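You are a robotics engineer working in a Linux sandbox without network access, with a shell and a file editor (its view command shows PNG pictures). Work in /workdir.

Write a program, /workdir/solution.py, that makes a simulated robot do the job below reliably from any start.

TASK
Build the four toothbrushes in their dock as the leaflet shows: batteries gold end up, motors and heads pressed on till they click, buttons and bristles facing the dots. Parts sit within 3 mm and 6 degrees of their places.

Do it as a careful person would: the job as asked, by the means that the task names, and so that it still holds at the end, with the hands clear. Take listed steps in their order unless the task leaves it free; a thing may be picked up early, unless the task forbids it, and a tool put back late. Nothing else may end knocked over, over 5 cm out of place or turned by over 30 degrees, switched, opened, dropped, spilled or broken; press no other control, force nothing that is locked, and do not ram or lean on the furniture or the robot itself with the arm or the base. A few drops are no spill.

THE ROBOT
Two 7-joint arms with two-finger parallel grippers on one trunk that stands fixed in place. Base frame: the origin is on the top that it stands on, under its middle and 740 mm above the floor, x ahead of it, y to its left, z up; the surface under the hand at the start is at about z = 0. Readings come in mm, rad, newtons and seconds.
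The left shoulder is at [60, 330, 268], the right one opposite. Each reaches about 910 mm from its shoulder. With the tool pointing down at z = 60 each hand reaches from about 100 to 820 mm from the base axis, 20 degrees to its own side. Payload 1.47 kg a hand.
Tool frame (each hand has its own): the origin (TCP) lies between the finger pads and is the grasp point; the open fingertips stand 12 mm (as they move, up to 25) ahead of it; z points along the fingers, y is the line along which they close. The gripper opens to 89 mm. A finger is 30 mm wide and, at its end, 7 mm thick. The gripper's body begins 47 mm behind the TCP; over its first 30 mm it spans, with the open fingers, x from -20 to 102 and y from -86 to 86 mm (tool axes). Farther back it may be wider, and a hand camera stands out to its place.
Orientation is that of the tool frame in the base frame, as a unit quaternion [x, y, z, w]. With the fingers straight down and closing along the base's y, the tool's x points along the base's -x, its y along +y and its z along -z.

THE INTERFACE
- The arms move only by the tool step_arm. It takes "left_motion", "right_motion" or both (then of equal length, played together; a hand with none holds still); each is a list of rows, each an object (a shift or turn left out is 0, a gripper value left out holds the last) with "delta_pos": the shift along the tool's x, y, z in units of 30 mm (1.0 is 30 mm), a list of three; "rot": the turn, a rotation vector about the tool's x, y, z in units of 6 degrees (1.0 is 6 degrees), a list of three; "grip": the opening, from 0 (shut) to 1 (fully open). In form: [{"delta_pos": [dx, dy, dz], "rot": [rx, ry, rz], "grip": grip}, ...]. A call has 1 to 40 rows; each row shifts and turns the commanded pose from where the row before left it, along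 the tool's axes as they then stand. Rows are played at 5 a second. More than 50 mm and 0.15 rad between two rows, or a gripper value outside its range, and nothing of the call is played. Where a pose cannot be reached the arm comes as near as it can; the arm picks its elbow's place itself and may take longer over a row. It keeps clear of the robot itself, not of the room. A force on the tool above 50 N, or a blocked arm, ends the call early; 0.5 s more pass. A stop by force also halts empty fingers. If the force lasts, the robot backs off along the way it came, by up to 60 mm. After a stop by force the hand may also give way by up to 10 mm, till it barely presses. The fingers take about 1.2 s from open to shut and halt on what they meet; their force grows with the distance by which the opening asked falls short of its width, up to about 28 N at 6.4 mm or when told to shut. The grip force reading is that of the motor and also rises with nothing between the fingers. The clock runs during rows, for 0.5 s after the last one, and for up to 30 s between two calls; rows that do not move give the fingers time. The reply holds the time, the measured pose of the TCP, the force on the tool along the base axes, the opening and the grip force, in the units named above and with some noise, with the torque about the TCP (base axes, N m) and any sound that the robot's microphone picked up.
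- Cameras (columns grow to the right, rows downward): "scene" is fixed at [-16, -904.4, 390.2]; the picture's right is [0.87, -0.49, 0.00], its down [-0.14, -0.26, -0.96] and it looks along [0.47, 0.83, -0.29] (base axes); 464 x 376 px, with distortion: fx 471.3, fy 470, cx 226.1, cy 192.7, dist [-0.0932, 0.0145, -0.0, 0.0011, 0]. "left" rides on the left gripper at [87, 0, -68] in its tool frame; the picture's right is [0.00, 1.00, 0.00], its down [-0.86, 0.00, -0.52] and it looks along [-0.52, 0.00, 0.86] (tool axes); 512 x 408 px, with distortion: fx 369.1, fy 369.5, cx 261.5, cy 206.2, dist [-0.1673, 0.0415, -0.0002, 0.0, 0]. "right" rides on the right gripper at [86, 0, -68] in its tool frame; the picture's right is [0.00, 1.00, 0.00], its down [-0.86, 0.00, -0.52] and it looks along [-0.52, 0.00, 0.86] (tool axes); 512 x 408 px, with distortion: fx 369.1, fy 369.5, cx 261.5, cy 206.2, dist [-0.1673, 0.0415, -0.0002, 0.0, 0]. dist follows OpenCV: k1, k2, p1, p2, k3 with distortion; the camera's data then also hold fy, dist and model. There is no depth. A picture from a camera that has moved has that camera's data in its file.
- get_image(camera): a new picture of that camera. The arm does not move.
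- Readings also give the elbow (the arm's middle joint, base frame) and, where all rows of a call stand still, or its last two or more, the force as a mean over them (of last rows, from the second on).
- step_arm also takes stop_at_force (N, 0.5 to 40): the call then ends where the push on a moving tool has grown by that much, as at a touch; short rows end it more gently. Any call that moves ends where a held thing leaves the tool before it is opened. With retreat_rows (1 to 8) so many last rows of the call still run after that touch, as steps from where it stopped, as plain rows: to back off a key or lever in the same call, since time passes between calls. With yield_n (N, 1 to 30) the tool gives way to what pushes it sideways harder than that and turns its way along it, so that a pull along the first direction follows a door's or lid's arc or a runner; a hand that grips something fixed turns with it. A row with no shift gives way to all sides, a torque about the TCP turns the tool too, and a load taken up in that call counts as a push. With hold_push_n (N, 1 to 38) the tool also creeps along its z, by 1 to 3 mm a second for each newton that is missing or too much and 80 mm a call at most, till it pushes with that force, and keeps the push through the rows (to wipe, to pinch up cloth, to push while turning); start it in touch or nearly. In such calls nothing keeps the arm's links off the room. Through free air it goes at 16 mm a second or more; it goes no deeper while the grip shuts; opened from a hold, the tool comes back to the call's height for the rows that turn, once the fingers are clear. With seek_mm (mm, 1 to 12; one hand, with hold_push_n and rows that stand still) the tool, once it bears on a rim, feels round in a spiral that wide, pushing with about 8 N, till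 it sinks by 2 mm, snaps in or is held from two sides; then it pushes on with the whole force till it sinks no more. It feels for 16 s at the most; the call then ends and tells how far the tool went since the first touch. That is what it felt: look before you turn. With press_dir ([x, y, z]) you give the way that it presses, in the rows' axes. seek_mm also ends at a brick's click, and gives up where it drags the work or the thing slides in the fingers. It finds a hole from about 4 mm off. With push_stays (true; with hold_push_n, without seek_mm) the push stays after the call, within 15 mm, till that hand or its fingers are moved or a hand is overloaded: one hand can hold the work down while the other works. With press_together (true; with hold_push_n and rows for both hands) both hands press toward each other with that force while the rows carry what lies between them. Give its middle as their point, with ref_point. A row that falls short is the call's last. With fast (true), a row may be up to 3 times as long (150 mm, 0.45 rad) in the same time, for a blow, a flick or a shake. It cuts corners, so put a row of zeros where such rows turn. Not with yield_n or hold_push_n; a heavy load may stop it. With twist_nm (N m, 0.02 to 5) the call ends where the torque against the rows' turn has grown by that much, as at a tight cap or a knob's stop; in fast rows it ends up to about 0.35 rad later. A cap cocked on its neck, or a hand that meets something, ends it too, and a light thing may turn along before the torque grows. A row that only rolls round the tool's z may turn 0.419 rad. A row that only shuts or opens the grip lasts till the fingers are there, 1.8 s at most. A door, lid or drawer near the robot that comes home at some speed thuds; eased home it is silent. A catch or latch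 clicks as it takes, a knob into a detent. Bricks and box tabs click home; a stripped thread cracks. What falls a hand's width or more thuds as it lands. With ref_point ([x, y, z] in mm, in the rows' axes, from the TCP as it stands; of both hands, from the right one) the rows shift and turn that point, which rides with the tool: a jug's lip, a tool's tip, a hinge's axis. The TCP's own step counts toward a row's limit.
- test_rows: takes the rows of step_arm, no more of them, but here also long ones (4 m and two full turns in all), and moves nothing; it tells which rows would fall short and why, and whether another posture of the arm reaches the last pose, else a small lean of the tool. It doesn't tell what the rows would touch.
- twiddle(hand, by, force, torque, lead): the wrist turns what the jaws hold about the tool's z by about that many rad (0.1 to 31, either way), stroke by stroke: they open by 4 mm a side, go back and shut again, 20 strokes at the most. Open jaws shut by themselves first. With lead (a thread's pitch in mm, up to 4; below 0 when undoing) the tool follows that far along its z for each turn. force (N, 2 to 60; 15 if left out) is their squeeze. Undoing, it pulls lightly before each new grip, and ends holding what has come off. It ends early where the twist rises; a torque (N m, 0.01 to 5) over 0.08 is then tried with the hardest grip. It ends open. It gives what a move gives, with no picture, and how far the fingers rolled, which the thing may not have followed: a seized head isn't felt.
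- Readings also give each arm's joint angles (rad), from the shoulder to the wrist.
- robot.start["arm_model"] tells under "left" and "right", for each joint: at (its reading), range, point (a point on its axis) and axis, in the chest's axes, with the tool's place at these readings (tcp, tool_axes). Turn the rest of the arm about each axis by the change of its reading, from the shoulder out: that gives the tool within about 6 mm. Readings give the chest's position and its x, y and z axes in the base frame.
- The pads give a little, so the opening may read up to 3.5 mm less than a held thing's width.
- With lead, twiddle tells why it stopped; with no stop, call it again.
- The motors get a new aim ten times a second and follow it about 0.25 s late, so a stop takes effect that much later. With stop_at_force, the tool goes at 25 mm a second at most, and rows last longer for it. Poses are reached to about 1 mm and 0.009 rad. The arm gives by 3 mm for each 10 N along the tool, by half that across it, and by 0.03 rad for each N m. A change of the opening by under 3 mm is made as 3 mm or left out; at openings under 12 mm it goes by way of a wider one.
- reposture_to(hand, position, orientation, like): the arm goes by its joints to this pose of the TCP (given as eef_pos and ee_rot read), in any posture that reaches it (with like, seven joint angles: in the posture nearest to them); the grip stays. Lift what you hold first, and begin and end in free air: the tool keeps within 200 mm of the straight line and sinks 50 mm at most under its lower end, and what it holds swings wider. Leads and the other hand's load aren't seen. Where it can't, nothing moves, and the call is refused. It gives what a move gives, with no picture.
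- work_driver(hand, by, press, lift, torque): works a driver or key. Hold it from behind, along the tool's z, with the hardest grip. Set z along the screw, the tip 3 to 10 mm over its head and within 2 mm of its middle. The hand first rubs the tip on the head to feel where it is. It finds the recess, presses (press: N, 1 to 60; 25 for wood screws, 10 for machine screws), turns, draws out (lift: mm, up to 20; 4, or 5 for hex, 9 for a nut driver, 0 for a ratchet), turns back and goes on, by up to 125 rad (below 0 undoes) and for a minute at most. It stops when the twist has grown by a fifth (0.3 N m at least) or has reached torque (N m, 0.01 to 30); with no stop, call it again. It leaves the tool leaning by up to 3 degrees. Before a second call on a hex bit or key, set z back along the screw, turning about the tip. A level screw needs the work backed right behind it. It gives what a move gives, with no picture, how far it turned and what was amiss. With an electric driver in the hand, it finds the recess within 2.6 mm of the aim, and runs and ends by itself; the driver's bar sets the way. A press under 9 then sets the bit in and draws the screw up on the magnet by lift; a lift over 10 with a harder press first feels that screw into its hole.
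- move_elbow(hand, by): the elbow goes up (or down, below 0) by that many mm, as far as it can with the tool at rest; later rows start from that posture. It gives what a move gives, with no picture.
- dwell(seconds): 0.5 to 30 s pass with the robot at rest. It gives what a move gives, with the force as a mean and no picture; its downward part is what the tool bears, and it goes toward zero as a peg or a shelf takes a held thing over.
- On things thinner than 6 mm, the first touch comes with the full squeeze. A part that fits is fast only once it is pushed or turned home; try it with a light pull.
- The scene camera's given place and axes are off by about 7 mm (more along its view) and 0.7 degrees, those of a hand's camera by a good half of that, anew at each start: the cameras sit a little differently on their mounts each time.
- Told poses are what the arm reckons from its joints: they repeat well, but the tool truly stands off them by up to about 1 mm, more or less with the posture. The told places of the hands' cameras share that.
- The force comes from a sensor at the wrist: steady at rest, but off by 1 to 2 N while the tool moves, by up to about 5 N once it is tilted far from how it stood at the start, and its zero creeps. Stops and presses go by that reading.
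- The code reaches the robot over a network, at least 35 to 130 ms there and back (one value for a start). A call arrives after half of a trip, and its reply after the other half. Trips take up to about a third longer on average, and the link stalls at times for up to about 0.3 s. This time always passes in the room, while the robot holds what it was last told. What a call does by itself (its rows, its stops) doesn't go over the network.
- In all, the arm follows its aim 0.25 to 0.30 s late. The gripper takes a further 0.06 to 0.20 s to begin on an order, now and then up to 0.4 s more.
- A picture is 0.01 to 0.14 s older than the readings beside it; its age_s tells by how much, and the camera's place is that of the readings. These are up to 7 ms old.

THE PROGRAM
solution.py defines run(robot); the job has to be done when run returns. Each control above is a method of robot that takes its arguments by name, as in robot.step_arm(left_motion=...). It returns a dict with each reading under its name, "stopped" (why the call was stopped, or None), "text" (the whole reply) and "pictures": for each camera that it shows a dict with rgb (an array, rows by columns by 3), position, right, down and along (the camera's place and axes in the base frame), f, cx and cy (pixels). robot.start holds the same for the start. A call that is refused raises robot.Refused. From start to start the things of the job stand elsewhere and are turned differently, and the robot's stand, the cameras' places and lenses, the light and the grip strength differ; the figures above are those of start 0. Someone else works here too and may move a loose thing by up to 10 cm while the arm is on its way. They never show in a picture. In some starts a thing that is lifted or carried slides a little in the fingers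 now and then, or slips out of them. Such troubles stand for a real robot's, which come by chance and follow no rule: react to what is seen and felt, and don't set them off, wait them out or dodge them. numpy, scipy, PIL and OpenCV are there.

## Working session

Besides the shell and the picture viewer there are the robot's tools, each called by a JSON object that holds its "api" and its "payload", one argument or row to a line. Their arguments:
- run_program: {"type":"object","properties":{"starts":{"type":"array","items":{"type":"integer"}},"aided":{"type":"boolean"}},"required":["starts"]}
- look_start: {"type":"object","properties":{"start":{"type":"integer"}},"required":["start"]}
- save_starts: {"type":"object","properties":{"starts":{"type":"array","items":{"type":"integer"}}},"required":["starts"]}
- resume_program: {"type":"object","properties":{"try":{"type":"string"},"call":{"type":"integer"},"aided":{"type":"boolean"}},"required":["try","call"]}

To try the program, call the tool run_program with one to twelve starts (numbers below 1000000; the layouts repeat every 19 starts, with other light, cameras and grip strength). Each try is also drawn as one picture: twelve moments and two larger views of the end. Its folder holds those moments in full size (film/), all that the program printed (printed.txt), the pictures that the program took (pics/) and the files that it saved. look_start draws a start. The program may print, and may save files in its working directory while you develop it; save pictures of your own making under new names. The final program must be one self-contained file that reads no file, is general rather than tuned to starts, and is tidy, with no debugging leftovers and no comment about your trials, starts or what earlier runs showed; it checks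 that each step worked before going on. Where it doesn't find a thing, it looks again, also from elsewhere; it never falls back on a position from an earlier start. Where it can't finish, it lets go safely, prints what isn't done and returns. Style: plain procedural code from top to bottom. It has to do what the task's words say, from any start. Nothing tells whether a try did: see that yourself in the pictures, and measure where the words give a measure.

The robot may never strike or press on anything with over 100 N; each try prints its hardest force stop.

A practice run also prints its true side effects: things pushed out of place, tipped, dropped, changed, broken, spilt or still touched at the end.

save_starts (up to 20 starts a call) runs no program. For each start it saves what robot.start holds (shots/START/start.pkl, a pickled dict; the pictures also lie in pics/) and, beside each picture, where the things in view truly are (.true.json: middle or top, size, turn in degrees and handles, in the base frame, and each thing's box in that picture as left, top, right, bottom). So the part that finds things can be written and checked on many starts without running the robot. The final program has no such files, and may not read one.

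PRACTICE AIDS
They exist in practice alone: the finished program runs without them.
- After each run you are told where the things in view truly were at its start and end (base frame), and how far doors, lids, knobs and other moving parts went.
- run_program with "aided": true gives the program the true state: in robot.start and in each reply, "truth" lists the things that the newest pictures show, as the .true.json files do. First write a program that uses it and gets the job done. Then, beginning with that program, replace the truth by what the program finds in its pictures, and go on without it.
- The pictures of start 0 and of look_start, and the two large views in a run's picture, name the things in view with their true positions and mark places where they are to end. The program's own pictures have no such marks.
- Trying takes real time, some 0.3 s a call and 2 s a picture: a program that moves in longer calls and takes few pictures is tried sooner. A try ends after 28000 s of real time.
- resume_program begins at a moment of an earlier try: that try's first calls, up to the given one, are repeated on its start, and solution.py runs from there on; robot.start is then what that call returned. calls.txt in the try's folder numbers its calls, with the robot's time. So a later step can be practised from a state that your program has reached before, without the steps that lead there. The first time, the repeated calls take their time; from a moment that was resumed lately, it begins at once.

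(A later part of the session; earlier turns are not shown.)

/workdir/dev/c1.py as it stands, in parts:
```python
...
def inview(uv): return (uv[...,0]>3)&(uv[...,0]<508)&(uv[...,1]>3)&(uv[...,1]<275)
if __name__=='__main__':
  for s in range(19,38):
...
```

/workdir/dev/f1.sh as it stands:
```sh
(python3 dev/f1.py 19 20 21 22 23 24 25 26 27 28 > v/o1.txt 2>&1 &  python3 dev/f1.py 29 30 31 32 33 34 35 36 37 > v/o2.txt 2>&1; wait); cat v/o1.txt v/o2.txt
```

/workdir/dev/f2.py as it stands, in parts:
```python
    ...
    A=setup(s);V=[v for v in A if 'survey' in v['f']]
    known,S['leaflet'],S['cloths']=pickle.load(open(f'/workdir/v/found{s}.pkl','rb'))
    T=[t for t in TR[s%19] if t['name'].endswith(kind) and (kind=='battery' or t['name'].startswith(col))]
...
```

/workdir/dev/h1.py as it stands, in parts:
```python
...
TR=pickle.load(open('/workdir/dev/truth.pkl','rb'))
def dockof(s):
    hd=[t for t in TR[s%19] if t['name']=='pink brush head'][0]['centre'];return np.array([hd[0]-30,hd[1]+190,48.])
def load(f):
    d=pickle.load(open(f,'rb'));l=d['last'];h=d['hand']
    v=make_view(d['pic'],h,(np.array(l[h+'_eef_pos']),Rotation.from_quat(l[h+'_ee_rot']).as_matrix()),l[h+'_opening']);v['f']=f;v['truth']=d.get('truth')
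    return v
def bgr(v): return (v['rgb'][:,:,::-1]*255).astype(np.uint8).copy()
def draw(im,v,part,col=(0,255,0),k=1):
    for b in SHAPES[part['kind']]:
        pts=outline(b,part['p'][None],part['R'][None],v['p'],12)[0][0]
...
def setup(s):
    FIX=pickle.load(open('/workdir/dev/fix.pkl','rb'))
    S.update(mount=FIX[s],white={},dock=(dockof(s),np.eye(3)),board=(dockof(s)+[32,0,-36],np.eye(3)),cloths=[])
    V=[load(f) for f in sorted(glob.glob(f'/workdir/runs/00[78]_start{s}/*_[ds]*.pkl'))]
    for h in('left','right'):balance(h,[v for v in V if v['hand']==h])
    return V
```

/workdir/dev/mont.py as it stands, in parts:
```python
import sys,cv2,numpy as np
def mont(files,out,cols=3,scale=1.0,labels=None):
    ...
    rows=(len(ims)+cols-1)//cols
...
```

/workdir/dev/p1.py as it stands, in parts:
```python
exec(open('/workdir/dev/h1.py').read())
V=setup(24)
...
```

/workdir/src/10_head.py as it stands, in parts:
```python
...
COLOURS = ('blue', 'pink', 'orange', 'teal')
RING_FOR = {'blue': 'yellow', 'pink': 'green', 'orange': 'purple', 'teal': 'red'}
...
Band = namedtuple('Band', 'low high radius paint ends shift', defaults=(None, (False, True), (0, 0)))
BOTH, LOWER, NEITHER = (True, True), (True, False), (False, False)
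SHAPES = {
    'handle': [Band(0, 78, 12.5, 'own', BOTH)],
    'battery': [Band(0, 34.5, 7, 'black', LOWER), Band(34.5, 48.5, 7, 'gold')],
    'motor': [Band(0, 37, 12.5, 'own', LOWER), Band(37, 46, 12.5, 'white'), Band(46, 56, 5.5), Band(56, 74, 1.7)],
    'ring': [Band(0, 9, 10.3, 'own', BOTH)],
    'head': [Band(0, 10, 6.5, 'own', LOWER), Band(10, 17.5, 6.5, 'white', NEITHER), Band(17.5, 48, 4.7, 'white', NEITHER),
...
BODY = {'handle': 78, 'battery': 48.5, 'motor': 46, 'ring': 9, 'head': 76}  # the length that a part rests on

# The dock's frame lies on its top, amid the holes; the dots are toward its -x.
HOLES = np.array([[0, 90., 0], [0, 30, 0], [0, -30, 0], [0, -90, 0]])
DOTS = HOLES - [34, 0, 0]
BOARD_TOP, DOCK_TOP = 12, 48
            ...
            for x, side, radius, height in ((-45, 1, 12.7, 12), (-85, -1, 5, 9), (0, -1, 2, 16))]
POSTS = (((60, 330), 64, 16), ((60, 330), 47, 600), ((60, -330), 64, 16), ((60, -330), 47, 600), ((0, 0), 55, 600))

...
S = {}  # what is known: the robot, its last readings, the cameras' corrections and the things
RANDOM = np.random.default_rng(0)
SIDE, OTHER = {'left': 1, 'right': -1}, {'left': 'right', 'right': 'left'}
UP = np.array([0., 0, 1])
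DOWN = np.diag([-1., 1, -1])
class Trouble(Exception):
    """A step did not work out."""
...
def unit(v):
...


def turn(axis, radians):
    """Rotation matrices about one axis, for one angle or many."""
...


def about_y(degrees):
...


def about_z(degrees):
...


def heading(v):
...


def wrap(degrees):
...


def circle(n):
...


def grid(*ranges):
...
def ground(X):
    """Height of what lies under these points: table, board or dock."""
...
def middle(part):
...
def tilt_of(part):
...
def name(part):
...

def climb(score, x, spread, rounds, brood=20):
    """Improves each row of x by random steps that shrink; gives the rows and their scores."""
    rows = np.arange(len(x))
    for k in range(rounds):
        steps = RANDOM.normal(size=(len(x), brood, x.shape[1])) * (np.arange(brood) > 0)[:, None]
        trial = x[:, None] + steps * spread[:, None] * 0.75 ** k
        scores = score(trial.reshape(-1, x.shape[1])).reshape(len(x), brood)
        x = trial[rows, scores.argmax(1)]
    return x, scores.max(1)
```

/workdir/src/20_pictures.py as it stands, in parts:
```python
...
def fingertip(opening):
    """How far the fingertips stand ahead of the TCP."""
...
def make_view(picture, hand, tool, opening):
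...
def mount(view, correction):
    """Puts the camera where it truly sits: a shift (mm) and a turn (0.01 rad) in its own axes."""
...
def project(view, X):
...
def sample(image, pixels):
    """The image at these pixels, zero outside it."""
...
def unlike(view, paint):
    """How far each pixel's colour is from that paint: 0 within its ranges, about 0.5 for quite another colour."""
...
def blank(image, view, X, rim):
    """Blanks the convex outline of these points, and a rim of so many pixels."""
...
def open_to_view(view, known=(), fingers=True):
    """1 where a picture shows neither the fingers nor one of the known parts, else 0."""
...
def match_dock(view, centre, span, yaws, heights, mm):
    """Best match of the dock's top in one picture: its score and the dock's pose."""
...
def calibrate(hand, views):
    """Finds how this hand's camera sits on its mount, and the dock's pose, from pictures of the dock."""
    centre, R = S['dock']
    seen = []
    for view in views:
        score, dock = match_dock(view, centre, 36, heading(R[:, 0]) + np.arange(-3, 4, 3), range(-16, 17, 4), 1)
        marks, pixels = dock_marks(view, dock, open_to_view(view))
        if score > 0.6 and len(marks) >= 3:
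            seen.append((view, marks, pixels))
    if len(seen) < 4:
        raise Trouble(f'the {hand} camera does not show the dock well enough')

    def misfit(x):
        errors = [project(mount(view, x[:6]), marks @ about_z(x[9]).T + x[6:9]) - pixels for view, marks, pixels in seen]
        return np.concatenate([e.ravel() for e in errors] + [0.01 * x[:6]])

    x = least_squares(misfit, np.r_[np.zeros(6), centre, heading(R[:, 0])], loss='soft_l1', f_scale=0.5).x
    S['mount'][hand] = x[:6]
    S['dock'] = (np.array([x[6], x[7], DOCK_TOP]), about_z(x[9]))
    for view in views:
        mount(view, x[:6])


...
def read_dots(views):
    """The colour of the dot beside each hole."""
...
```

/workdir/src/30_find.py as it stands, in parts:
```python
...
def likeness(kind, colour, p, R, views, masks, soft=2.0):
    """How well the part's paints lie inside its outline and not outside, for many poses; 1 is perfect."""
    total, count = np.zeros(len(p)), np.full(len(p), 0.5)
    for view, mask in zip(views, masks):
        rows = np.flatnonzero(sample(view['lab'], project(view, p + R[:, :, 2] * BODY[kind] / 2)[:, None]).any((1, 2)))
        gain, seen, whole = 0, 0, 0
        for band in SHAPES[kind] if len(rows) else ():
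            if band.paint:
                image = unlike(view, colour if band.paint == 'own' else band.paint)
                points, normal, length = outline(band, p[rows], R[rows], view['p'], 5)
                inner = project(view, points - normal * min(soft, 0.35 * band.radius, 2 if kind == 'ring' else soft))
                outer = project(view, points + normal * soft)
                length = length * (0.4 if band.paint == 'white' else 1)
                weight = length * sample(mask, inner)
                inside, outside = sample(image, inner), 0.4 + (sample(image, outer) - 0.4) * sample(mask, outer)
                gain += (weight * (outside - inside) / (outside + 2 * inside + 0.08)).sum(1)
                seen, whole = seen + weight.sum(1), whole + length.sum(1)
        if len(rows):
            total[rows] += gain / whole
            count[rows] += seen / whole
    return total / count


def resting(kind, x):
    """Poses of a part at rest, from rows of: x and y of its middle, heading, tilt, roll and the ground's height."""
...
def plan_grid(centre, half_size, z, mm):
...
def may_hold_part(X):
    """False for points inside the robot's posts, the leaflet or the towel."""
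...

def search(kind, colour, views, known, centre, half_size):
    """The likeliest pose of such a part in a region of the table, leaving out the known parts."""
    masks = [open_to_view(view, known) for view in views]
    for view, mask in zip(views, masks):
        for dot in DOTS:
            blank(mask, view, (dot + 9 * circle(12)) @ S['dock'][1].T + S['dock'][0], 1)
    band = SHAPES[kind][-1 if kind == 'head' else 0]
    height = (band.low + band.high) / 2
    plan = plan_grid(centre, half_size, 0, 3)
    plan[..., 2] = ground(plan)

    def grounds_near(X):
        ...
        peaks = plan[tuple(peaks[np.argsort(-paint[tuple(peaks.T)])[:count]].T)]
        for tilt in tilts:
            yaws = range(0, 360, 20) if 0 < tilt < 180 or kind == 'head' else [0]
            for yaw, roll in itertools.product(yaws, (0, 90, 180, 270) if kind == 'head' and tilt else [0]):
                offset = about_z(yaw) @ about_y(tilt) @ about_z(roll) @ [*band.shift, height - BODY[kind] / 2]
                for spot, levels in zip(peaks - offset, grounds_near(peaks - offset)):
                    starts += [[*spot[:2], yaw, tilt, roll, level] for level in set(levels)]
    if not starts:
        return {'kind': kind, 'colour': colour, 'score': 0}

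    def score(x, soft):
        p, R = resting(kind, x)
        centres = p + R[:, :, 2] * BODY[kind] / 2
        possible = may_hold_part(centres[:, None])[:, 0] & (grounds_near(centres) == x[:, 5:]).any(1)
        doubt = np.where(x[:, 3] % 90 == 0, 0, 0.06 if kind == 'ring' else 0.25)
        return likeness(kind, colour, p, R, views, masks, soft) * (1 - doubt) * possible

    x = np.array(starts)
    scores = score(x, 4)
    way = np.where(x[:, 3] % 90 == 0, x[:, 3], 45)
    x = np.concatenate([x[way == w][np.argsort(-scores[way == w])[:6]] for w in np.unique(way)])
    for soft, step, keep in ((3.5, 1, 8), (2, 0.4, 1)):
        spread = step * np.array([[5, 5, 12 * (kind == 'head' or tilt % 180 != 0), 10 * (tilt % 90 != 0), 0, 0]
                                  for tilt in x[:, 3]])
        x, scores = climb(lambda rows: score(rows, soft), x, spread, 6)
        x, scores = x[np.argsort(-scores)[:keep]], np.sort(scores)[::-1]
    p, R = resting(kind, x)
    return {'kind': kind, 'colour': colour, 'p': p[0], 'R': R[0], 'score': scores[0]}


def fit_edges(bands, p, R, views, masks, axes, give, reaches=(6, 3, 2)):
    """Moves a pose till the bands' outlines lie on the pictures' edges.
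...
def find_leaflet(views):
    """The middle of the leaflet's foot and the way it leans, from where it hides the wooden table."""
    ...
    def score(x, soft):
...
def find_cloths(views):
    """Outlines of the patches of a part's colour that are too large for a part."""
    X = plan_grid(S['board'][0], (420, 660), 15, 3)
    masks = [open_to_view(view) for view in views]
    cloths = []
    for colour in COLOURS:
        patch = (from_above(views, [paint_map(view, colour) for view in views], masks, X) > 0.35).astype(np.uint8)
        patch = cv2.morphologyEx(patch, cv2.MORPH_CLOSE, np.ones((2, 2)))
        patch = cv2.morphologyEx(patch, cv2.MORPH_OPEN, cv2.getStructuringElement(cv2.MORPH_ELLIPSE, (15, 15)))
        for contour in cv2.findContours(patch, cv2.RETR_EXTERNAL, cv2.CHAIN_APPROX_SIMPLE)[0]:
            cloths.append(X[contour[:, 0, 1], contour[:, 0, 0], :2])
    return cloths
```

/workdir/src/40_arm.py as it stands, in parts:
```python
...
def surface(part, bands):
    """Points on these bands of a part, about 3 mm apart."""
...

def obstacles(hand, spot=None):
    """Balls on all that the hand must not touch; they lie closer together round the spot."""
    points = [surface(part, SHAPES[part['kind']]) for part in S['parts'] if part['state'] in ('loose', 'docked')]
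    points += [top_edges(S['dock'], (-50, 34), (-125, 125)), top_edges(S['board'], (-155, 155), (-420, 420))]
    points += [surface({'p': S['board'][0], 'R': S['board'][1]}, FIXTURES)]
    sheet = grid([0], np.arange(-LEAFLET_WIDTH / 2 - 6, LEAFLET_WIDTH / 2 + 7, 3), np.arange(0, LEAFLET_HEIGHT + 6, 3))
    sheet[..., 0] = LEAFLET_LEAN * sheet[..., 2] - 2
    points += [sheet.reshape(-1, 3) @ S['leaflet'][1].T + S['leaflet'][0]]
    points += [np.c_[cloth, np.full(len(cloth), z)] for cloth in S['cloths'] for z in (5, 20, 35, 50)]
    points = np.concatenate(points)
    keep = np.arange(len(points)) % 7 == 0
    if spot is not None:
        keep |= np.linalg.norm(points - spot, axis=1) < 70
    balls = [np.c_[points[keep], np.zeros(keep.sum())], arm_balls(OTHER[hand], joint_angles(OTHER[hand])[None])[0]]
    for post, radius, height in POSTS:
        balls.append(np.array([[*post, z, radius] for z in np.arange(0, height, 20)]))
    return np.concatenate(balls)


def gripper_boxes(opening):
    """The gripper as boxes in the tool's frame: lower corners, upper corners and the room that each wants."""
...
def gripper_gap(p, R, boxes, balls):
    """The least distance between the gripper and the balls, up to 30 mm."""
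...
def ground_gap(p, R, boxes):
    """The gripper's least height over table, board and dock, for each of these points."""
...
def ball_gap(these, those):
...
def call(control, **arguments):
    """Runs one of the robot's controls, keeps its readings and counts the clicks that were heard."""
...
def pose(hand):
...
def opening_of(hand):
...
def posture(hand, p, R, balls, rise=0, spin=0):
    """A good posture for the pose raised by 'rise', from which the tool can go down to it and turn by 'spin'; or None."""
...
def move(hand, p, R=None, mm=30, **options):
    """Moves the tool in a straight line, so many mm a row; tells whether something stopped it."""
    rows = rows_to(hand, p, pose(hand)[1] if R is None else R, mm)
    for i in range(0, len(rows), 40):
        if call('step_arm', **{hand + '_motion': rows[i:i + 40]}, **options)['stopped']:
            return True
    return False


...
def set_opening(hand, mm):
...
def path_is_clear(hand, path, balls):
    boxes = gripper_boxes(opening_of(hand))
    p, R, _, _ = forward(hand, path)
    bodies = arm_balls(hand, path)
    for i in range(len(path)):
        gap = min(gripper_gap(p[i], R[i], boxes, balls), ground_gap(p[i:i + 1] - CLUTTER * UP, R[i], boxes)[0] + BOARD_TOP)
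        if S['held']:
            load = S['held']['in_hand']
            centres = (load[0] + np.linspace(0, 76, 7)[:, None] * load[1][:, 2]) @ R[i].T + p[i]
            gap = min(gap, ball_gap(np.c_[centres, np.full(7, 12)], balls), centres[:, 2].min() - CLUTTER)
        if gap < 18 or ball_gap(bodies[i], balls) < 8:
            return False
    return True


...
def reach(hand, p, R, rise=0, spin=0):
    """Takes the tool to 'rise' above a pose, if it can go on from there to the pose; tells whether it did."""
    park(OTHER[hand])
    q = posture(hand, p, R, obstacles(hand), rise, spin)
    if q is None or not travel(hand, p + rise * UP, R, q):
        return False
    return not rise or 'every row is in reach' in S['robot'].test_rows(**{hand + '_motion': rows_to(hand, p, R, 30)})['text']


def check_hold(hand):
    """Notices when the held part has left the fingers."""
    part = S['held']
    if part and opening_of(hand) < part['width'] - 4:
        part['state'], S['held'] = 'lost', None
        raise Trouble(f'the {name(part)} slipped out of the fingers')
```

```bash
cd /workdir; python3 - <<'E'
f='/workdir/src/10_head.py';s=open(f).read()
a=s.index("POSTS = (");b=s.index("\n",a)
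s=s[:a]+"""# What the robot stands on: place, radius and height.
POSTS = (((60, 330), 64, 16), ((60, 330), 48, 330), ((60, -330), 64, 16), ((60, -330), 48, 330),
         ((0, 0), 55, 110), ((45, 0), 40, 110))"""+s[b:]
open(f,'w').write(s)
f='/workdir/src/30_find.py';s=open(f).read()
old=s[s.index("    for soft, step, keep in"):s.index("    p, R = resting(kind, x)\n    return {'kind'")]
new='''    for soft, step, keep in ((3.5, 1, 6), (2, 0.5, 3), (2, 0.2, 1)):
        spread = step * np.array([[5, 5, 12 * (kind == 'head' or tilt % 180 != 0), 10 * (tilt % 90 != 0), 0, 0]
                                  for tilt in x[:, 3]])
        x, scores = climb(lambda rows: score(rows, soft), x, spread, 5)
        x = x[np.argsort(-scores)[:keep]]
        slides = np.c_[about_z(x[:, 2])[:, :2, 0], np.zeros((len(x), 4))] * BODY[kind] * step
        trials = x[:, None] + slides[:, None] * np.repeat(np.linspace(-0.4, 0.4, 17), 2)[:, None]
        trials[:, ::2, 5] = np.where(x[:, 5:] == 0, BOARD_TOP, 0)
        scores = score(trials.reshape(-1, 6), soft).reshape(len(x), -1)
        x, scores = trials[np.arange(len(x)), scores.argmax(1)], scores.max(1)
'''
s=s.replace(old,new)
s=s.replace("""    for view, mask in zip(views, masks):
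        for dot in DOTS:
            blank(mask, view, (dot + 9 * circle(12)) @ S['dock'][1].T + S['dock'][0], 1)
""","""    for view, mask in zip(views, masks):
        for dot in DOTS:
            blank(mask, view, (dot + 9 * circle(12)) @ S['dock'][1].T + S['dock'][0], 1)
        for cloth in S['cloths']:
            blank(mask, view, np.c_[cloth, np.full(len(cloth), 15)], 0)
""")
s=s.replace("cv2.getStructuringElement(cv2.MORPH_ELLIPSE, (15, 15))","cv2.getStructuringElement(cv2.MORPH_ELLIPSE, (19, 19))")
s=s.replace("return {'kind': kind, 'colour': colour, 'score': 0}","return {'score': 0}").replace("return {'kind': kind, 'colour': colour, 'p': p[0]","return {'p': p[0]")
s=s.replace("def search(kind, colour, views, known, centre, half_size):\n    \"\"\"The likeliest pose of such a part in a region of the table, leaving out the known parts.\"\"\"\n    masks = [open_to_view(view, known) for view in views]",
"def search(part, views, centre, half_size):\n    \"\"\"The likeliest pose of a part in a region of the table, where no other known part is, and its score.\"\"\"\n    kind, colour = part['kind'], part['colour']\n    masks = [open_to_view(view, others(part)) for view in views]")
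s+='''def find_parts(views, parts):
    """Finds these parts anywhere on the table, the clearest first, so that no two share a place."""
    for part in parts:
        part['state'] = 'lost'
    region = (S['board'][0], (400, 620))
    guesses = [search(part, views, *region) for part in parts]
    while max(guess['score'] for guess in guesses) > FAINT:
        best = int(np.argmax([guess['score'] for guess in guesses]))
        parts[best].update(guesses[best], state='loose')
        guesses[best] = {'score': 0}
        for i, guess in enumerate(guesses):
            if guess['score'] and np.linalg.norm(middle({**parts[i], **guess}) - middle(parts[best])) < 60:
                guesses[i] = search(parts[i], views, *region)


'''
open(f,'w').write(s)
f='/workdir/src/10_head.py';s=open(f).read()
s=s.replace("def climb(","""def others(part=None):
    \"\"\"The parts whose places are known, but for this one.\"\"\"
    return [other for other in S['parts'] if other['state'] in ('loose', 'docked') and other is not part]


def climb(""")
s=s.replace("S = {}","FAINT, CLEAR = 0.13, 0.25  # scores of a part that may be there, and of one that is\n\nS = {}")
open(f,'w').write(s)
f='/workdir/src/40_arm.py';s=open(f).read()
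s=s.replace("for part in S['parts'] if part['state'] in ('loose', 'docked')]","for part in others()]")
open(f,'w').write(s)
E
cat > dev/f1.py <<'E'
exec(open('/workdir/dev/h1.py').read())
def allparts():
    return [dict(kind=k,colour=c,state='lost') for k,cols in(('handle',COLOURS),('battery',['gold']*4),('motor',COLOURS),('ring',RING_FOR.values()),('head',COLOURS)) for c in cols]
def report(s,parts):
    bad=[]
    for q in parts:
        kind,c=q['kind'],q['colour']
        if q['state']=='lost':print('--',end=' ');bad.append(name(q));continue
        print('%d'%(q['score']*100),end=' ')
        L=SHAPES[kind][-1].high if kind!='head' else 76
        ce=q['p']+q['R'][:,2]*L/2+(q['R'][:,0]*2 if kind=='head' else 0)
        T=[t for t in TR[s%19] if t['name'].endswith(kind) and (kind=='battery' or t['name'].startswith(c))]
        if T:
            t=min(T,key=lambda t:np.linalg.norm(t['centre']-ce));e=np.linalg.norm(t['centre']-ce);dt=abs(tilt_of(q)-t['tilt'])
            if kind in('ring','handle'):dt=min(dt,abs(180-tilt_of(q)-t['tilt']))
            if e>3.5 or dt>8:bad.append(f"{name(q)} e{e:.0f} tilt {tilt_of(q):.0f}/{t['tilt']} sc {q['score']:.2f}")
    return bad
if __name__=='__main__':
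  for s in map(int,sys.argv[1:]):
    t0=time.time();A=setup(s);V=[v for v in A if 'survey' in v['f']]
    S['leaflet']=find_leaflet(V);S['cloths']=find_cloths(V)
    print(s,len(S['cloths']),end=' | ')
    S['parts']=allparts();find_parts(V,S['parts'])
    bad=report(s,S['parts'])
    print('%.0fs'%(time.time()-t0),bad,flush=True)
    pickle.dump((S['parts'],S['leaflet'],S['cloths']),open(f'/workdir/v/found{s}.pkl','wb'))
    ims=[]
    for v in V:
        im=bgr(v)
        for q in others():draw(im,v,q)
        ims.append(im)
    mont(ims,f'/workdir/v/s{s}.png',4,1)
E
export OMP_NUM_THREADS=1 OPENBLAS_NUM_THREADS=1; bash dev/f1.sh
```

```text
19 1 | 57 45 71 57 40 42 43 37 57 50 57 57 55 61 47 66 31 29 30 28 19s []
20 1 | 59 41 54 54 35 20 32 40 58 58 65 50 43 56 56 56 35 29 33 30 18s ['pink handle e4 tilt 47/45 sc 0.41', 'gold battery e343 tilt 90/0 sc 0.20']
21 1 | 53 62 71 58 41 41 35 31 55 46 60 48 62 58 54 53 32 28 29 28 18s []
22 1 | 54 58 52 56 39 42 33 27 58 53 38 62 69 70 64 60 32 32 33 30 20s []
23 1 | 63 54 68 47 33 38 32 28 57 42 54 53 42 60 44 59 31 25 30 23 18s ['pink motor e5 tilt 90/85 sc 0.42', 'red ring e4 tilt 32/0 sc 0.60']
24 1 | 64 56 61 50 32 35 27 45 60 56 59 58 41 67 52 61 32 30 31 28 21s ['purple ring e1 tilt 90/43 sc 0.52']
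25 1 | 55 57 50 46 39 31 38 45 62 36 48 49 54 70 57 37 33 25 30 29 19s ['purple ring e5 tilt 33/0 sc 0.58']
26 1 | 49 55 63 53 43 25 41 29 63 51 57 58 51 54 60 57 31 30 33 27 19s ['green ring e6 tilt 42/0 sc 0.55']
27 1 | 53 54 51 56 42 29 28 42 62 55 51 61 64 61 53 41 36 33 33 29 21s ['purple ring e1 tilt 90/50 sc 0.53']
28 1 | 57 55 59 62 30 36 37 36 58 54 55 56 71 55 50 46 36 33 32 30 17s []
29 1 | 48 40 64 47 40 35 33 41 60 55 60 59 63 53 53 44 32 29 31 25 19s ['green ring e5 tilt 37/180 sc 0.53', 'purple ring e4 tilt 27/0 sc 0.53', 'red ring e3 tilt 24/180 sc 0.44']
30 1 | 60 54 63 60 46 32 43 29 57 55 64 54 70 50 46 49 35 33 31 27 19s []
31 1 | 60 62 58 54 41 43 33 45 63 54 64 52 50 61 61 70 34 33 35 33 18s []
32 1 | 52 62 57 54 32 33 42 32 61 57 54 53 57 65 43 64 35 32 33 27 18s []
33 1 | 59 52 46 58 42 28 41 32 52 55 62 47 67 64 54 50 31 31 36 25 21s ['purple ring e2 tilt 90/50 sc 0.54']
34 1 | 50 53 55 56 46 33 44 38 48 50 51 60 43 52 44 65 33 29 31 28 18s ['green ring e5 tilt 27/0 sc 0.53']
35 1 | 59 51 52 60 44 22 34 32 45 56 64 49 42 62 55 71 34 32 31 27 18s ['yellow ring e2 tilt 71/90 sc 0.43', 'purple ring e4 tilt 28/0 sc 0.56']
36 1 | 61 50 54 43 39 37 30 29 56 44 64 36 61 55 47 54 33 29 32 27 17s []
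37 1 | 59 57 66 57 35 31 42 36 46 49 63 50 61 50 62 52 32 30 32 30 17s []
```

```bash
cd /workdir; python3 - <<'E'
f='/workdir/src/30_find.py';s=open(f).read()
s=s.replace("""        doubt = np.where(x[:, 3] % 90 == 0, 0, 0.06 if kind == 'ring' else 0.25)
""","""        at_step = np.ptp(ground(centres[:, None] + 0.5 * max(BODY[kind], 24) * circle(8)), axis=1) > 0
        doubt = np.where(x[:, 3] % 90 == 0, 0, np.where(at_step, 0.05, 0.25))
""")
s=s.replace("""(grounds_near(centres) == x[:, 5:]).any(1)
""","""(grounds_near(centres) == x[:, 5:]).any(1)
        for decoy in S['decoys']:
            possible &= np.linalg.norm(centres - decoy, axis=1) > 20
""")
s+='''def refine(part, views, give=2):
    """Fits a loose part's pose to the edges in these pictures."""
    masks = [open_to_view(view, others(part)) for view in views]
    if abs(part['R'][2, 2]) > 0.9999:
        gives = (give, give, 0.2, 0, 0, 5 * give * (part['kind'] == 'head'))
    else:
        gives = (give, give, 0.7 * give, *[(4 if part['kind'] == 'ring' else 1.5) * give] * 3)
    part['p'], part['R'], _ = fit_edges(SHAPES[part['kind']], part['p'], part['R'], views, masks, np.eye(3), gives)


def shows(part, views, fingers=True):
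    """How well these pictures show the part in its pose."""
    masks = [open_to_view(view, others(part), fingers) for view in views]
    return likeness(part['kind'], part['colour'], part['p'][None], part['R'][None], views, masks)[0]


def turn_over(part):
    part['p'], part['R'] = part['p'] + part['R'][:, 2] * BODY[part['kind']], part['R'] @ np.diag([1, -1, -1])


def bore_shows(handle, views):
    """How clearly the pictures show a bore in the handle's upper end: above 0 if they do, 0 if that end is hidden."""
    end, radial = handle['p'] + 78 * handle['R'][:, 2], circle(32) @ handle['R'].T
    total, count = 0, 0.05
    for view in views:
        facing = unit(view['p'] - end) @ handle['R'][:, 2]
        seen = sample(open_to_view(view, others(handle)), project(view, end + 8 * radial))
        if facing > 0.3:
            inner, outer = (sample(view['lab'], project(view, end + radius * radial)) for radius in (6, 10))
            contrast = np.median(np.linalg.norm(inner - outer, axis=1))
            total, count = total + facing * seen.mean() * np.clip(contrast / 5 - 1, -1, 1), count + facing * seen.mean()
    return total / count


def fit_held(part, view):
    """Finds how the held part sits in the fingers."""
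    tool_p, tool_R = view['tool']
    mask = open_to_view(view, fingers=False)
    p, R = tool_p + tool_R @ part['in_hand'][0], tool_R @ part['in_hand'][1]
    pivot = p + R[:, 2] * (GRIPS[part['kind']].low + GRIPS[part['kind']].high) / 2

    def slid(x):
        spin = turn(tool_R[:, 1], np.radians(x[:, 2]))
        return pivot + spin @ (p - pivot) + x[:, :2] @ tool_R[:, ::2].T, spin @ R

    def score(x):
        doubt = np.minimum(np.linalg.norm(x / [2, 2, 4], axis=1), 2) * 0.04
        return likeness(part['kind'], part['colour'], *slid(x), [view], [mask], 1) * (1 - doubt)

    x = grid(np.arange(-9, 10, 3), np.arange(-9, 22, 3), np.arange(-32, 33, 8)).reshape(-1, 3)
    x = np.r_[np.zeros((1, 3)), x[np.argsort(-score(x))[:5]]]
    x, scores = climb(score, x, np.tile([1.5, 1.5, 3], (len(x), 1)), 8)
    best = x[scores.argmax()]
    kept = np.linalg.norm(best / [2, 2, 4]) < 1
    (p,), (R,) = slid(np.zeros((1, 3)) if kept else best[None])
    p, R, _ = fit_edges(SHAPES[part['kind']], p, R, [view], [mask], tool_R, (1, 0.5, 1, 0.5, 2, 0))
    part.update(p=p, R=R, in_hand=((p - tool_p) @ tool_R, tool_R.T @ R))
    return scores.max()


def fit_dock(views):
    """Fits the dock's pose to its dots and open holes, and tells how well they agree with the pictures."""
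    filled = {part['hole'] for part in others() if part['state'] == 'docked'}
    marks = [Band(0, 0, 8, shift=dot[:2]) for dot in DOTS]
    marks += [Band(0, 0, 13.3, shift=HOLES[hole, :2]) for hole in range(4) if hole not in filled]
    masks = [open_to_view(view, others() + [S['held']] * bool(S['held'])) for view in views]
    p, R, agreed = fit_edges(marks, *S['dock'], views, masks, np.eye(3), (2, 2, 0, 0, 0, 1), (8, 4, 2))
    if agreed > 0.4:
        shift_dock(p, R)
    return agreed > 0.4


def shift_dock(p, R):
    spin = R @ S['dock'][1].T
    for part in others():
        if part['state'] == 'docked':
            part['p'], part['R'] = p + spin @ (part['p'] - S['dock'][0]), spin @ part['R']
    S['dock'] = (p, R)


def place_of(part, z):
    """The point at this height over the part's hole."""
    return (S['dock'][0] + S['dock'][1] @ HOLES[part['hole']]) * [1, 1, 0] + z * UP


def fit_target(part, view, guess):
    """Where the thing stands that the held part is to go on or in."""
    mask = open_to_view(view, [part] + [other for other in others() if other['hole'] != part['hole']])
    p, _, agreed = fit_edges(PLACES[part['kind']].target, guess, np.eye(3), [view], [mask], np.eye(3), (1, 1, 0, 0, 0, 0))
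    return p if agreed > 0.3 else guess


def button_bearing(motor, view):
    """The heading of a standing motor's button, or None if the picture does not show it."""
    mask = open_to_view(view)
    body = [Band(5, 37, 12.5, ends=NEITHER), Band(37, 46, 12.5)]
    p, _, _ = fit_edges(body, motor['p'], np.eye(3), [view], [open_to_view(view, fingers=False)], np.eye(3), (1, 1, 0.3, 0, 0, 0))
    bearings = heading(view['p'] - p) + np.arange(-70, 70.1, 0.5)
    image = unlike(view, motor['colour'])

    def mean_on(radius, proud):
        across = radius * circle(24)[:, :2]
        X = np.c_[np.sqrt(12.5 ** 2 - across[:, 0] ** 2) if not proud else np.full(24, 14.2), across + [0, 24]]
        pixels = project(view, X @ about_z(bearings).transpose(0, 2, 1) + p)
        return (sample(image, pixels) * sample(mask, pixels)).sum(1) / (sample(mask, pixels).sum(1) + 1)

    score = (mean_on(3, True) + mean_on(4, True)) / 2 - (mean_on(5.5, False) + mean_on(6.5, False)) / 2
    peak = score > 0.7 * score.max()
    return np.average(bearings[peak], weights=score[peak] - 0.7 * score.max()) if score.max() > 0.04 else None


'''
open(f,'w').write(s)
f='/workdir/src/10_head.py';s=open(f).read()
s=s.replace("# The dock's frame lies","""# How a part is gripped: its width, the stretch that the pads may bear on, and how far above its lower end
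# the pads should best end and must end at least for it to go into its place.
Grip = namedtuple('Grip', 'width low high best least')
GRIPS = {'handle': Grip(25, 15, 78, 45, 14), 'battery': Grip(14, 10, 48, 28, 14), 'motor': Grip(25, 27, 46, 28, 5),
         'ring': Grip(20.6, 0, 9, 1.5, -1), 'head': Grip(11.5, 48, 76, 34, 20)}
RING_BY_FACES = Grip(9, 4, 20.6, 12, 0)

# Heights at a part's place: of its seat, of the rim that it must pass, of what the fingers would meet
# and of the top of all that stands there; and what shows of the thing that takes it.
Place = namedtuple('Place', 'seat rim shoulder top target')
PLACES = {
    'handle': Place(20, 48, 48, 48, [Band(48, 48, 13.3)]),
    'battery': Place(62, 98, 98, 98, [Band(60, 98, 12.5), Band(98, 98, 8)]),
    'motor': Place(98, 111, 98, 112, [Band(70, 98, 12.5, ends=NEITHER), Band(98, 110.5, 7)]),
    'ring': Place(144, 154, 144, 172, [Band(125, 144, 12.5), Band(144, 154, 5.5), Band(154, 172, 1.7)]),
    'head': Place(154, 172, 153, 172, [Band(135, 144, 12.5, ends=NEITHER), Band(144, 153, 10.3), Band(154, 172, 1.7)]),
}

# The dock's frame lies""")
open(f,'w').write(s)
E
cat > src/50_look.py <<'E'
# ---------------------------------------------------------------- looking

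def picture(hand):
    call('dwell', seconds=0.5)
    return make_view(S['robot'].get_image(camera=hand)['pictures'][hand], hand, pose(hand), opening_of(hand))


def look_from(hand, eye, target, yaw):
    """A picture with the camera at 'eye' and the target clear of the fingers, or None if the hand can't go there."""
    along = unit(target - eye)
    across = unit(np.cross(along, np.cross(about_z(yaw)[:, 1], along)))
    R = np.stack([np.cross(across, along), across, along], 1) @ about_y(21)
    p = eye - R @ [87, 0, -68]
    boxes = gripper_boxes(89)
    if gripper_gap(p, R, boxes, obstacles(hand)) < 22 or ground_gap(p[None], R, boxes)[0] < 60 or not reach(hand, p, R):
        return None
    set_opening(hand, 89)
    return picture(hand)


def look_round(hand, target, bearings, distance=200, tilt=33):
    """Pictures of a point from about these sides, as far as the hand can get there."""
    views = []
    for bearing in bearings:
        for farther, aside, twist in itertools.product((0, 40, 90), (0, 30, -30), (0, 50, -50)):
            eye = target + (distance + farther) * about_z(bearing + aside) @ about_y(tilt) @ UP
            view = look_from(hand, eye, target, bearing + aside + twist + 180)
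            if view:
                views.append(view)
                break
    return views


def survey_views(hand):
    """Pictures of this hand's half of the table, from slightly other places each time."""
    views = []
    for y, eye_x, target_x in ((80, -30, -120), (80, 20, 150), (260, 20, 150), (260, -30, -120), (440, -30, -120), (440, 20, 150)):
        station = S['board'][0] + [-32, SIDE[hand] * y, 0] + RANDOM.uniform(-25, 25, 3) * [1, 1, 0]
        yaw = SIDE[hand] * np.clip((SIDE[hand] * station[1] - 180) * 0.12, 0, 45)
        views.append(look_from(hand, station + [eye_x, 0, 400], station + [target_x, 0, 0], yaw))
    return [view for view in views if view]


def find_dock(hand, centre, span):
    """Looks for the dock from high above, round this point."""
    for dx, dy in ((0, 0), (-70, 0), (0, 130), (0, -130), (70, 0)):
        view = look_from(hand, centre + [dx - 40, dy, 420], centre + [dx, dy, 0], 0)
        if view:
            score, dock = match_dock(view, centre + [dx, dy, 0], span, range(-36, 37, 4), [0], 3)
            if score > (0.4 if others() else 0.6):
                shift_dock(*dock)
                return view
    raise Trouble('the dock was not found')


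def check_dock(hand):
    """Makes sure that the dock is where it is thought to be."""
    for _ in range(3):
        views = look_round(hand, S['dock'][0], (180,), 270, 25)
        if views and fit_dock(views):
            return
        find_dock(hand, S['dock'][0], 120)
    raise Trouble('the dock does not show clearly')


def get_bearings():
    """Finds the dock, sets both cameras right by it, and then finds everything else."""
    find_dock('right', S['dock'][0], 170)
    views = []
    for hand in ('left', 'right'):
        side = SIDE[hand]
        S['board'] = (S['dock'][0] + S['dock'][1] @ [32, 0, BOARD_TOP - DOCK_TOP], S['dock'][1])
        close = []
        for higher in (0, 40, 80):
            for x, y, yaw in ((-130, 0, 0), (0, 60, 10), (0, 110, 90), (40, 0, 180), (0, -90, 235)):
                eye = S['dock'][0] + [x, side * y, 225 + higher]
                close.append(look_from(hand, eye, S['dock'][0], side * yaw))
            close.append(look_from(hand, S['dock'][0] + [-30, side * 60, 330], S['dock'][0] + [-60, side * 110, 0], 0))
            close = [view for view in close if view]
            if calibrate(hand, close):
                break
        else:
            raise Trouble(f'the {hand} camera does not show the dock well enough')
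        wide = survey_views(hand)
        balance(hand, close + wide)
        views += close + wide
    S['board'] = (S['dock'][0] + S['dock'][1] @ [32, 0, BOARD_TOP - DOCK_TOP], S['dock'][1])
    S['leaflet'], S['cloths'] = find_leaflet(views), find_cloths(views)
    for hole, colour in enumerate(read_dots(views)):
        for kind, paint in zip(SHAPES, (colour, 'gold', colour, RING_FOR[colour], colour)):
            S['parts'].append({'kind': kind, 'colour': paint, 'hole': hole, 'state': 'lost'})
    find_parts(views, S['parts'])


def survey():
    """Looks over the whole table again for all parts that are not yet in the dock."""
    views = survey_views('left') + survey_views('right')
    check_dock('right')
    S['cloths'] = find_cloths(views)
    find_parts(views, [part for part in S['parts'] if part['state'] != 'docked'])
    S['decoys'] = []


def nearer_hand(X):
    return 'left' if X[1] > 0 else 'right'


def inspect(part):
    """Takes a close look at a loose part and its neighbours; searches for it if it is not where it was."""
    for _ in range(5):
        if part['state'] == 'lost':
            survey()
        if part['state'] == 'lost':
            continue
        spot = middle(part)
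        bearings = heading(part['R'][:, 2]) + np.array([0, 180, 90]) if abs(part['R'][2, 2]) < 0.95 else (180, 60, -60)
        views = look_round(nearer_hand(spot), spot, bearings)
        found = search(part, views, spot, (30, 30)) if len(views) > 1 else {'score': 0}
        if found['score'] > CLEAR:
            part.update(found)
            refine(part, views)
            if part['kind'] == 'handle':
                other_way = dict(part)
                turn_over(other_way)
                if bore_shows(part, views) < bore_shows(other_way, views):
                    turn_over(part)
            for other in others(part):
                if other['state'] == 'loose' and np.linalg.norm(middle(other) - spot) < 110:
                    found = search(other, views, middle(other), (20, 20))
                    if found['score'] > CLEAR:
                        other.update(found)
            return
        found = search(part, views, spot, (140, 140)) if views else found
        if found['score'] > CLEAR:
            part.update(found)
        else:
            part['state'] = 'lost'
            S['decoys'].append(spot)
    raise Trouble(f'the {name(part)} was not found')


E
python3 - <<'E'
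f='/workdir/src/20_pictures.py';s=open(f).read()
s=s.replace("""        raise Trouble(f'the {hand} camera does not show the dock well enough')
""","""        return False
""").replace("""        mount(view, x[:6])


def balance""","""        mount(view, x[:6])
    return True


def balance""").replace("from pictures of the dock.\"\"\"","from pictures of the dock; tells if it could.\"\"\"")
open(f,'w').write(s)
f='/workdir/src/30_find.py';s=open(f).read()
s=s.replace("def bore_shows(handle, views):","def bore_shows(handle, views, known):").replace("open_to_view(view, others(handle))","open_to_view(view, known)")
open(f,'w').write(s)
f='/workdir/src/50_look.py';s=open(f).read()
s=s.replace("bore_shows(part, views) < bore_shows(other_way, views)","bore_shows(part, views, others(part)) < bore_shows(other_way, views, others(part))")
open(f,'w').write(s)
E
cat > src/60_plan.py <<'E'
# ---------------------------------------------------------------- choosing grips and places

def grip_lines(part):
    """The lines along which the pads can bear on a part: start, direction, headings of the tool, measures."""
    p, R, grip = part['p'], part['R'], GRIPS[part['kind']]
    if abs(R[2, 2]) > 0.99:
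        yaws = heading(R[:, 0]) + np.array([0, 180]) if part['kind'] == 'head' else np.arange(0, 360, 15)
        return [(p, R[:, 2], yaws, grip)]
    yaws = heading(R[:, 2]) + np.array([0, 180])
    if part['kind'] == 'head' and abs(R[2, 0]) < 0.6:
        return [(p + 4.5 * R[:, 0], R[:, 2], yaws, grip._replace(width=14))]
    if part['kind'] == 'ring' and abs(R[2, 2]) < 0.3:
        return [(p, R[:, 2], yaws, grip), (middle(part) - 10.3 * UP, UP, yaws + 90, RING_BY_FACES)]
    return [(p, R[:, 2], yaws, grip)]


def pad_places(start, direction, grip, R, direct):
    """Points for a tool with this orientation at which the pads bear well on the line, and what each costs."""
    axis, tip = direction @ R, fingertip(grip.width)
    offsets = grid(np.arange(-24, 24.1, 2), [0], tip - np.arange(-14, 38, 1)).reshape(-1, 3)
    foot = offsets - axis * (grip.low + grip.high) / 2
    along = np.arange(0.5, grip.high)
    X = foot[:, None] + along[:, None] * axis
    covered = (np.abs(X[..., 0]) < 15) & (X[..., 2] < tip) & (X[..., 2] > tip - 40)
    bearing = covered & (along > grip.low)
    contact = bearing.sum(1)
    under = ((grid([-15, 15], [0], [tip, tip - 40]).reshape(4, 3) - foot[:, None]) @ axis).min(1)
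    off_centre = np.abs((X[..., 0] * bearing).sum(1)) / np.maximum(contact, 1)
    cost = 0.25 * np.maximum(min(20, grip.high - grip.low) - contact, 0) + 0.12 * off_centre
    ok = contact >= min(8, (grip.high - grip.low) / 2)
    if grip is GRIPS['motor']:
        ok &= covered.sum(1) == contact
    if direct:
        ok &= under >= grip.least
        cost += 0.08 * np.abs(under - grip.best)
    else:
        cost += 0.03 * np.abs(X[:, len(along) // 2, 0]) + 0.03 * np.abs(X[:, len(along) // 2, 2] - tip + 10)
    return -foot[ok] @ R.T + start, cost[ok]


def lean_to_stand(in_hand):
    """How far the tool leans when the held part stands upright."""
    return np.degrees(np.arccos(np.clip(-in_hand[1][2, 2], -1, 1)))


def grasps(part, balls, direct):
    """Ways to grip a part that touch nothing else, the best first; if 'direct', only those fit for its place."""
    found = []
    for start, direction, yaws, grip in grip_lines(part):
        pitches = np.arange(-45, 46, 15) if len(yaws) > 2 else np.arange(-60, 61, 7.5)
        for yaw, pitch in itertools.product(yaws, pitches):
            R = about_z(yaw) @ about_y(pitch) @ DOWN
            lean = lean_to_stand((None, R.T @ part['R']))
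            if direct and lean > {'head': 4, 'ring': 25}.get(part['kind'], 61):
                continue
            points, costs = pad_places(start, direction, grip, R, direct)
            costs = costs + (pitch / 30) ** 2 + direct * (lean / 30) ** 2 + abs(wrap(yaw)) / 400
            choices = []
            for play in (16, 9):
                boxes = gripper_boxes(grip.width + play)
                free = np.flatnonzero(ground_gap(points, R, boxes) > 1.2)
                free = free[np.argsort(costs[free])]
                for i in np.r_[free[:2], free[2:300:12]].astype(int):
                    cost = costs[i] + (play < 16) * 0.7
                    if choices and cost > min(choices)[0]:
                        break
                    gap = gripper_gap(points[i], R, boxes, balls)
                    if gap > 1.8:
                        choices.append((cost + 0.5 * max(8 - gap, 0), i, play))
            if choices:
                cost, i, play = min(choices)
                found.append({'cost': cost, 'p': points[i], 'R': R, 'width': grip.width, 'opening': grip.width + play,
                              'in_hand': ((part['p'] - points[i]) @ R, R.T @ part['R'])})
    return sorted(found, key=lambda grasp: grasp['cost'])


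def levelled(up):
    """The tool's orientation, at heading 0, at which this direction of the tool's frame points up."""
    return DOWN @ Rotation.align_vectors([-UP], [up])[0].as_matrix()


def lowest_height(part, grasp):
    """How far down the held part's lower end can go in its place before the fingers meet something."""
    place, tip = PLACES[part['kind']], fingertip(grasp['width'])
    under = ((grid([-15, 15], [0], [tip]).reshape(2, 3) - grasp['in_hand'][0]) @ grasp['in_hand'][1][:, 2]).min()
    return max(place.seat, place.shoulder + (0.3 if part['kind'] == 'ring' else 2) - under)


def dock_poses(hand, part, grasp, balls):
    """Poses of the tool that hold the part in its place and can be reached, the best first."""
    foot, turned = grasp['in_hand']
    level, front = levelled(turned[:, 2]), heading(-S['dock'][1][:, 0])
    yaws = [front - heading(level @ turned[:, 0])] if part['kind'] == 'head' else front + np.arange(0, 360, 15)
    boxes, choices = gripper_boxes(grasp['width'] + 10), []
    for yaw in yaws:
        R = about_z(yaw) @ level
        p = place_of(part, lowest_height(part, grasp)) - R @ foot
        gap = gripper_gap(p + 6 * UP, R, boxes, balls)
        if gap > 2 and ground_gap(p[None], R, boxes)[0] > 0:
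            choices.append((abs(wrap(yaw)) / 60 + 0.5 * max(6 - gap, 0), p, R))
    for _, p, R in sorted(choices, key=lambda choice: choice[0]):
        if posture(hand, p, R, balls, 60) is not None:
            yield p, R


def free_spots(hand, balls):
    """Level spots on this hand's side with room all round, the best first."""
    spots = plan_grid(S['board'][0] + [-60, 0, 0], (220, 480), 0, 20).reshape(-1, 3)
    spots[:, 2] = ground(spots)
    spots = spots[(spots[:, 2] < DOCK_TOP) & (spots[:, 1] * SIDE[hand] > -120) & may_hold_part(spots[None])[0]]
    room = (cdist(spots[:, :2], balls[:, :2]) - balls[:, 3])[:, balls[:, 2] < 200].min(1)
    cost = -np.minimum(room, 70) + np.linalg.norm(spots - [380, 150 * SIDE[hand], 0], axis=1) / 20
    chosen = []
    for i in np.argsort(cost):
        if len(chosen) < 4 and room[i] > 25 and all(np.linalg.norm(spots[i] - spot) > 70 for spot in chosen):
            chosen.append(spots[i])
    return chosen


def rest_poses(hand, part, grasp, balls):
    """Poses of the tool for setting the held part down in the open: standing if the grip allows it, else lying."""
    kind, (foot, turned) = part['kind'], grasp['in_hand']
    axis, lean = turned[:, 2], lean_to_stand(grasp['in_hand'])
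    if kind == 'ring':
        axis, lean = (axis, lean) if lean < 90 else (-axis, 180 - lean)
        up = turn(np.cross(-UP, axis + [1e-6, 0, 0]), np.radians(min(lean, 38))) @ -UP
    else:
        up = axis if lean < 61 else unit(axis * axis[2] - UP + [1e-6, 0, 0])
    if up[2] > -0.48:
        return
    rise = abs(axis @ up)
    height = rise * BODY[kind] / 2 + np.sqrt(max(1 - rise ** 2, 0)) * SHAPES[kind][0].radius
    boxes = gripper_boxes(grasp['width'] + 10)
    for spot, yaw in itertools.product(free_spots(hand, balls), (0, 180, 90, -90, 45, -45, 135, -135)):
        R = about_z(yaw) @ levelled(up)
        p = spot + height * UP - R @ (foot + turned[:, 2] * BODY[kind] / 2)
        drop = max(1 - ground_gap(p[None], R, boxes)[0], 0)
        p = p + drop * UP
        body = np.c_[surface({'p': p + R @ foot, 'R': R @ turned}, SHAPES[kind])[::9], np.zeros((1, 1)).repeat(1, 0)[:0].reshape(0, 0).T] if 0 else surface({'p': p + R @ foot, 'R': R @ turned}, SHAPES[kind])[::9]
        if (drop < (12 if kind == 'ring' else 2 if rise > 0.9 else 6) and gripper_gap(p, R, boxes, balls) > 6
                and ball_gap(np.c_[body, np.zeros(len(body))], balls) > 15 and posture(hand, p, R, balls, 50) is not None):
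            yield p, R


def ways_to_take(part):
    """Hand and grip for a part: first those that can put it in its place, then those that can set it down better."""
    first = nearer_hand(middle(part))
    for direct, hand in itertools.product((True, False), (first, OTHER[first])):
        if hand != first and abs(middle(part)[1]) > 200:
            continue
        balls = obstacles(hand, middle(part), parked=True)
        around = obstacles(hand, place_of(part, PLACES[part['kind']].rim), part, parked=True)
        ways = grasps(part, balls, direct)
        if not direct:
            ways.sort(key=lambda grasp: lean_to_stand(grasp['in_hand']) > 61 and part['kind'] != 'ring')
        for grasp in ways[:40]:
            if posture(hand, grasp['p'], grasp['R'], balls, HOVER) is None:
                continue
            if next((dock_poses if direct else rest_poses)(hand, part, grasp, around), None):
                yield hand, grasp, direct


E
python3 - <<'E'
f='/workdir/src/60_plan.py';s=open(f).read()
a=s.index("        body = np.c_[surface(");b=s.index("\n",a)
s=s[:a]+"        body = surface({'p': p + R @ foot, 'R': R @ turned}, SHAPES[kind])[::9]"+s[b:]
s=s.replace(", parked=True","")
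s=s.replace("        balls = obstacles(hand, middle(part))\n","        park(OTHER[hand])\n        balls = obstacles(hand, middle(part))\n")
open(f,'w').write(s)
f='/workdir/src/40_arm.py';s=open(f).read()
s=s.replace("def obstacles(hand, spot=None):","def obstacles(hand, spot=None, but=None):").replace("for part in others()]","for part in others(but)]")
s=s.replace("part['width'] - 4","part['grasp']['width'] - 4").replace("S['held']['in_hand']","S['held']['grasp']['in_hand']")
open(f,'w').write(s)
f='/workdir/src/30_find.py';s=open(f).read()
s=s.replace("    p, R = tool_p + tool_R @ part['in_hand'][0], tool_R @ part['in_hand'][1]\n","    foot, turned = part['grasp']['in_hand']\n    p, R = tool_p + tool_R @ foot, tool_R @ turned\n")
s=s.replace("    part.update(p=p, R=R, in_hand=((p - tool_p) @ tool_R, tool_R.T @ R))\n","    part['p'], part['R'], part['grasp']['in_hand'] = p, R, ((p - tool_p) @ tool_R, tool_R.T @ R)\n")
open(f,'w').write(s)
f='/workdir/src/10_head.py';s=open(f).read()
s=s.replace("RING_BY_FACES = Grip(9, 4, 20.6, 12, 0)\n","RING_BY_FACES = Grip(9, 4, 20.6, 12, 0)\nHOVER = 50  # how far above a grip the hand takes its last look\n")
open(f,'w').write(s)
E
cat > dev/g1.py <<'E'
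exec(open('/workdir/dev/h1.py').read())
st=pickle.load(open('/workdir/shots/0/start.pkl','rb'))
def park(h):pass
for s in map(int,sys.argv[1:]):
    parts,leaf,cl=pickle.load(open(f'/workdir/v/found{s}.pkl','rb'))
    S.update(dock=(dockof(s),np.eye(3)),board=(dockof(s)+[32,0,-36],np.eye(3)),cloths=cl,leaflet=leaf,parts=parts,held=None,model=st['arm_model'],chest=np.array(st['chest position']),last=dict(st))
    for h in SIDE:S['last'][h+'_joint angles']=posture(h,np.array([300.,430*SIDE[h],380]),about_z(30*SIDE[h])@DOWN,np.array([[0,0,-500,0.]]))
    out=[];t0=time.time()
    for i,q in enumerate(parts):
        q['hole']=i%4
    for q in parts:
        if q['kind'] in('ring','handle') and tilt_of(q)>91:turn_over(q)
        w=next(ways_to_take(q),None)
        if w is None:out.append(f"{q['kind'][0]}NONE{middle(q).round()}t{tilt_of(q):.0f}")
        else:
            h,g,d=w;pitch=np.degrees(np.arcsin(g['R'][2,0]))
            if not d or g['cost']>(7 if q['kind']=='motor' else 2):out.append(f"{q['kind'][:2]}:{h[0]}{'' if d else ' RELAY'} c{g['cost']:.1f} p{pitch:.0f} l{lean_to_stand(g['in_hand']):.0f} t{tilt_of(q):.0f}")
        q.update(state='docked',p=place_of(q,PLACES[q['kind']].seat),R=about_z(180))
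    print(s-19,'%.0fs'%(time.time()-t0),' | '.join(out),flush=True)
E
export OMP_NUM_THREADS=1 OPENBLAS_NUM_THREADS=1; sed -i "s/board=(dockof(s)+\[32,0,-36\],np.eye(3)),cloths=\[\])/board=(dockof(s)+[32,0,-36],np.eye(3)),cloths=[],decoys=[],held=None,parts=[])/" dev/h1.py; python3 dev/g1.py 19 20
```

```text
0 27s mo:r RELAY c1.4 p-7 l82 t90
1 21s ha:l c6.3 p0 l47 t47 | bNONE[451. -55.  19.]t90 | mo:r c9.6 p30 l60 t90 | mNONE[ 405. -298.   24.]t90 | mNONE[ 506. -374.   13.]t90 | ri:r c2.6 p0 l0 t0
```

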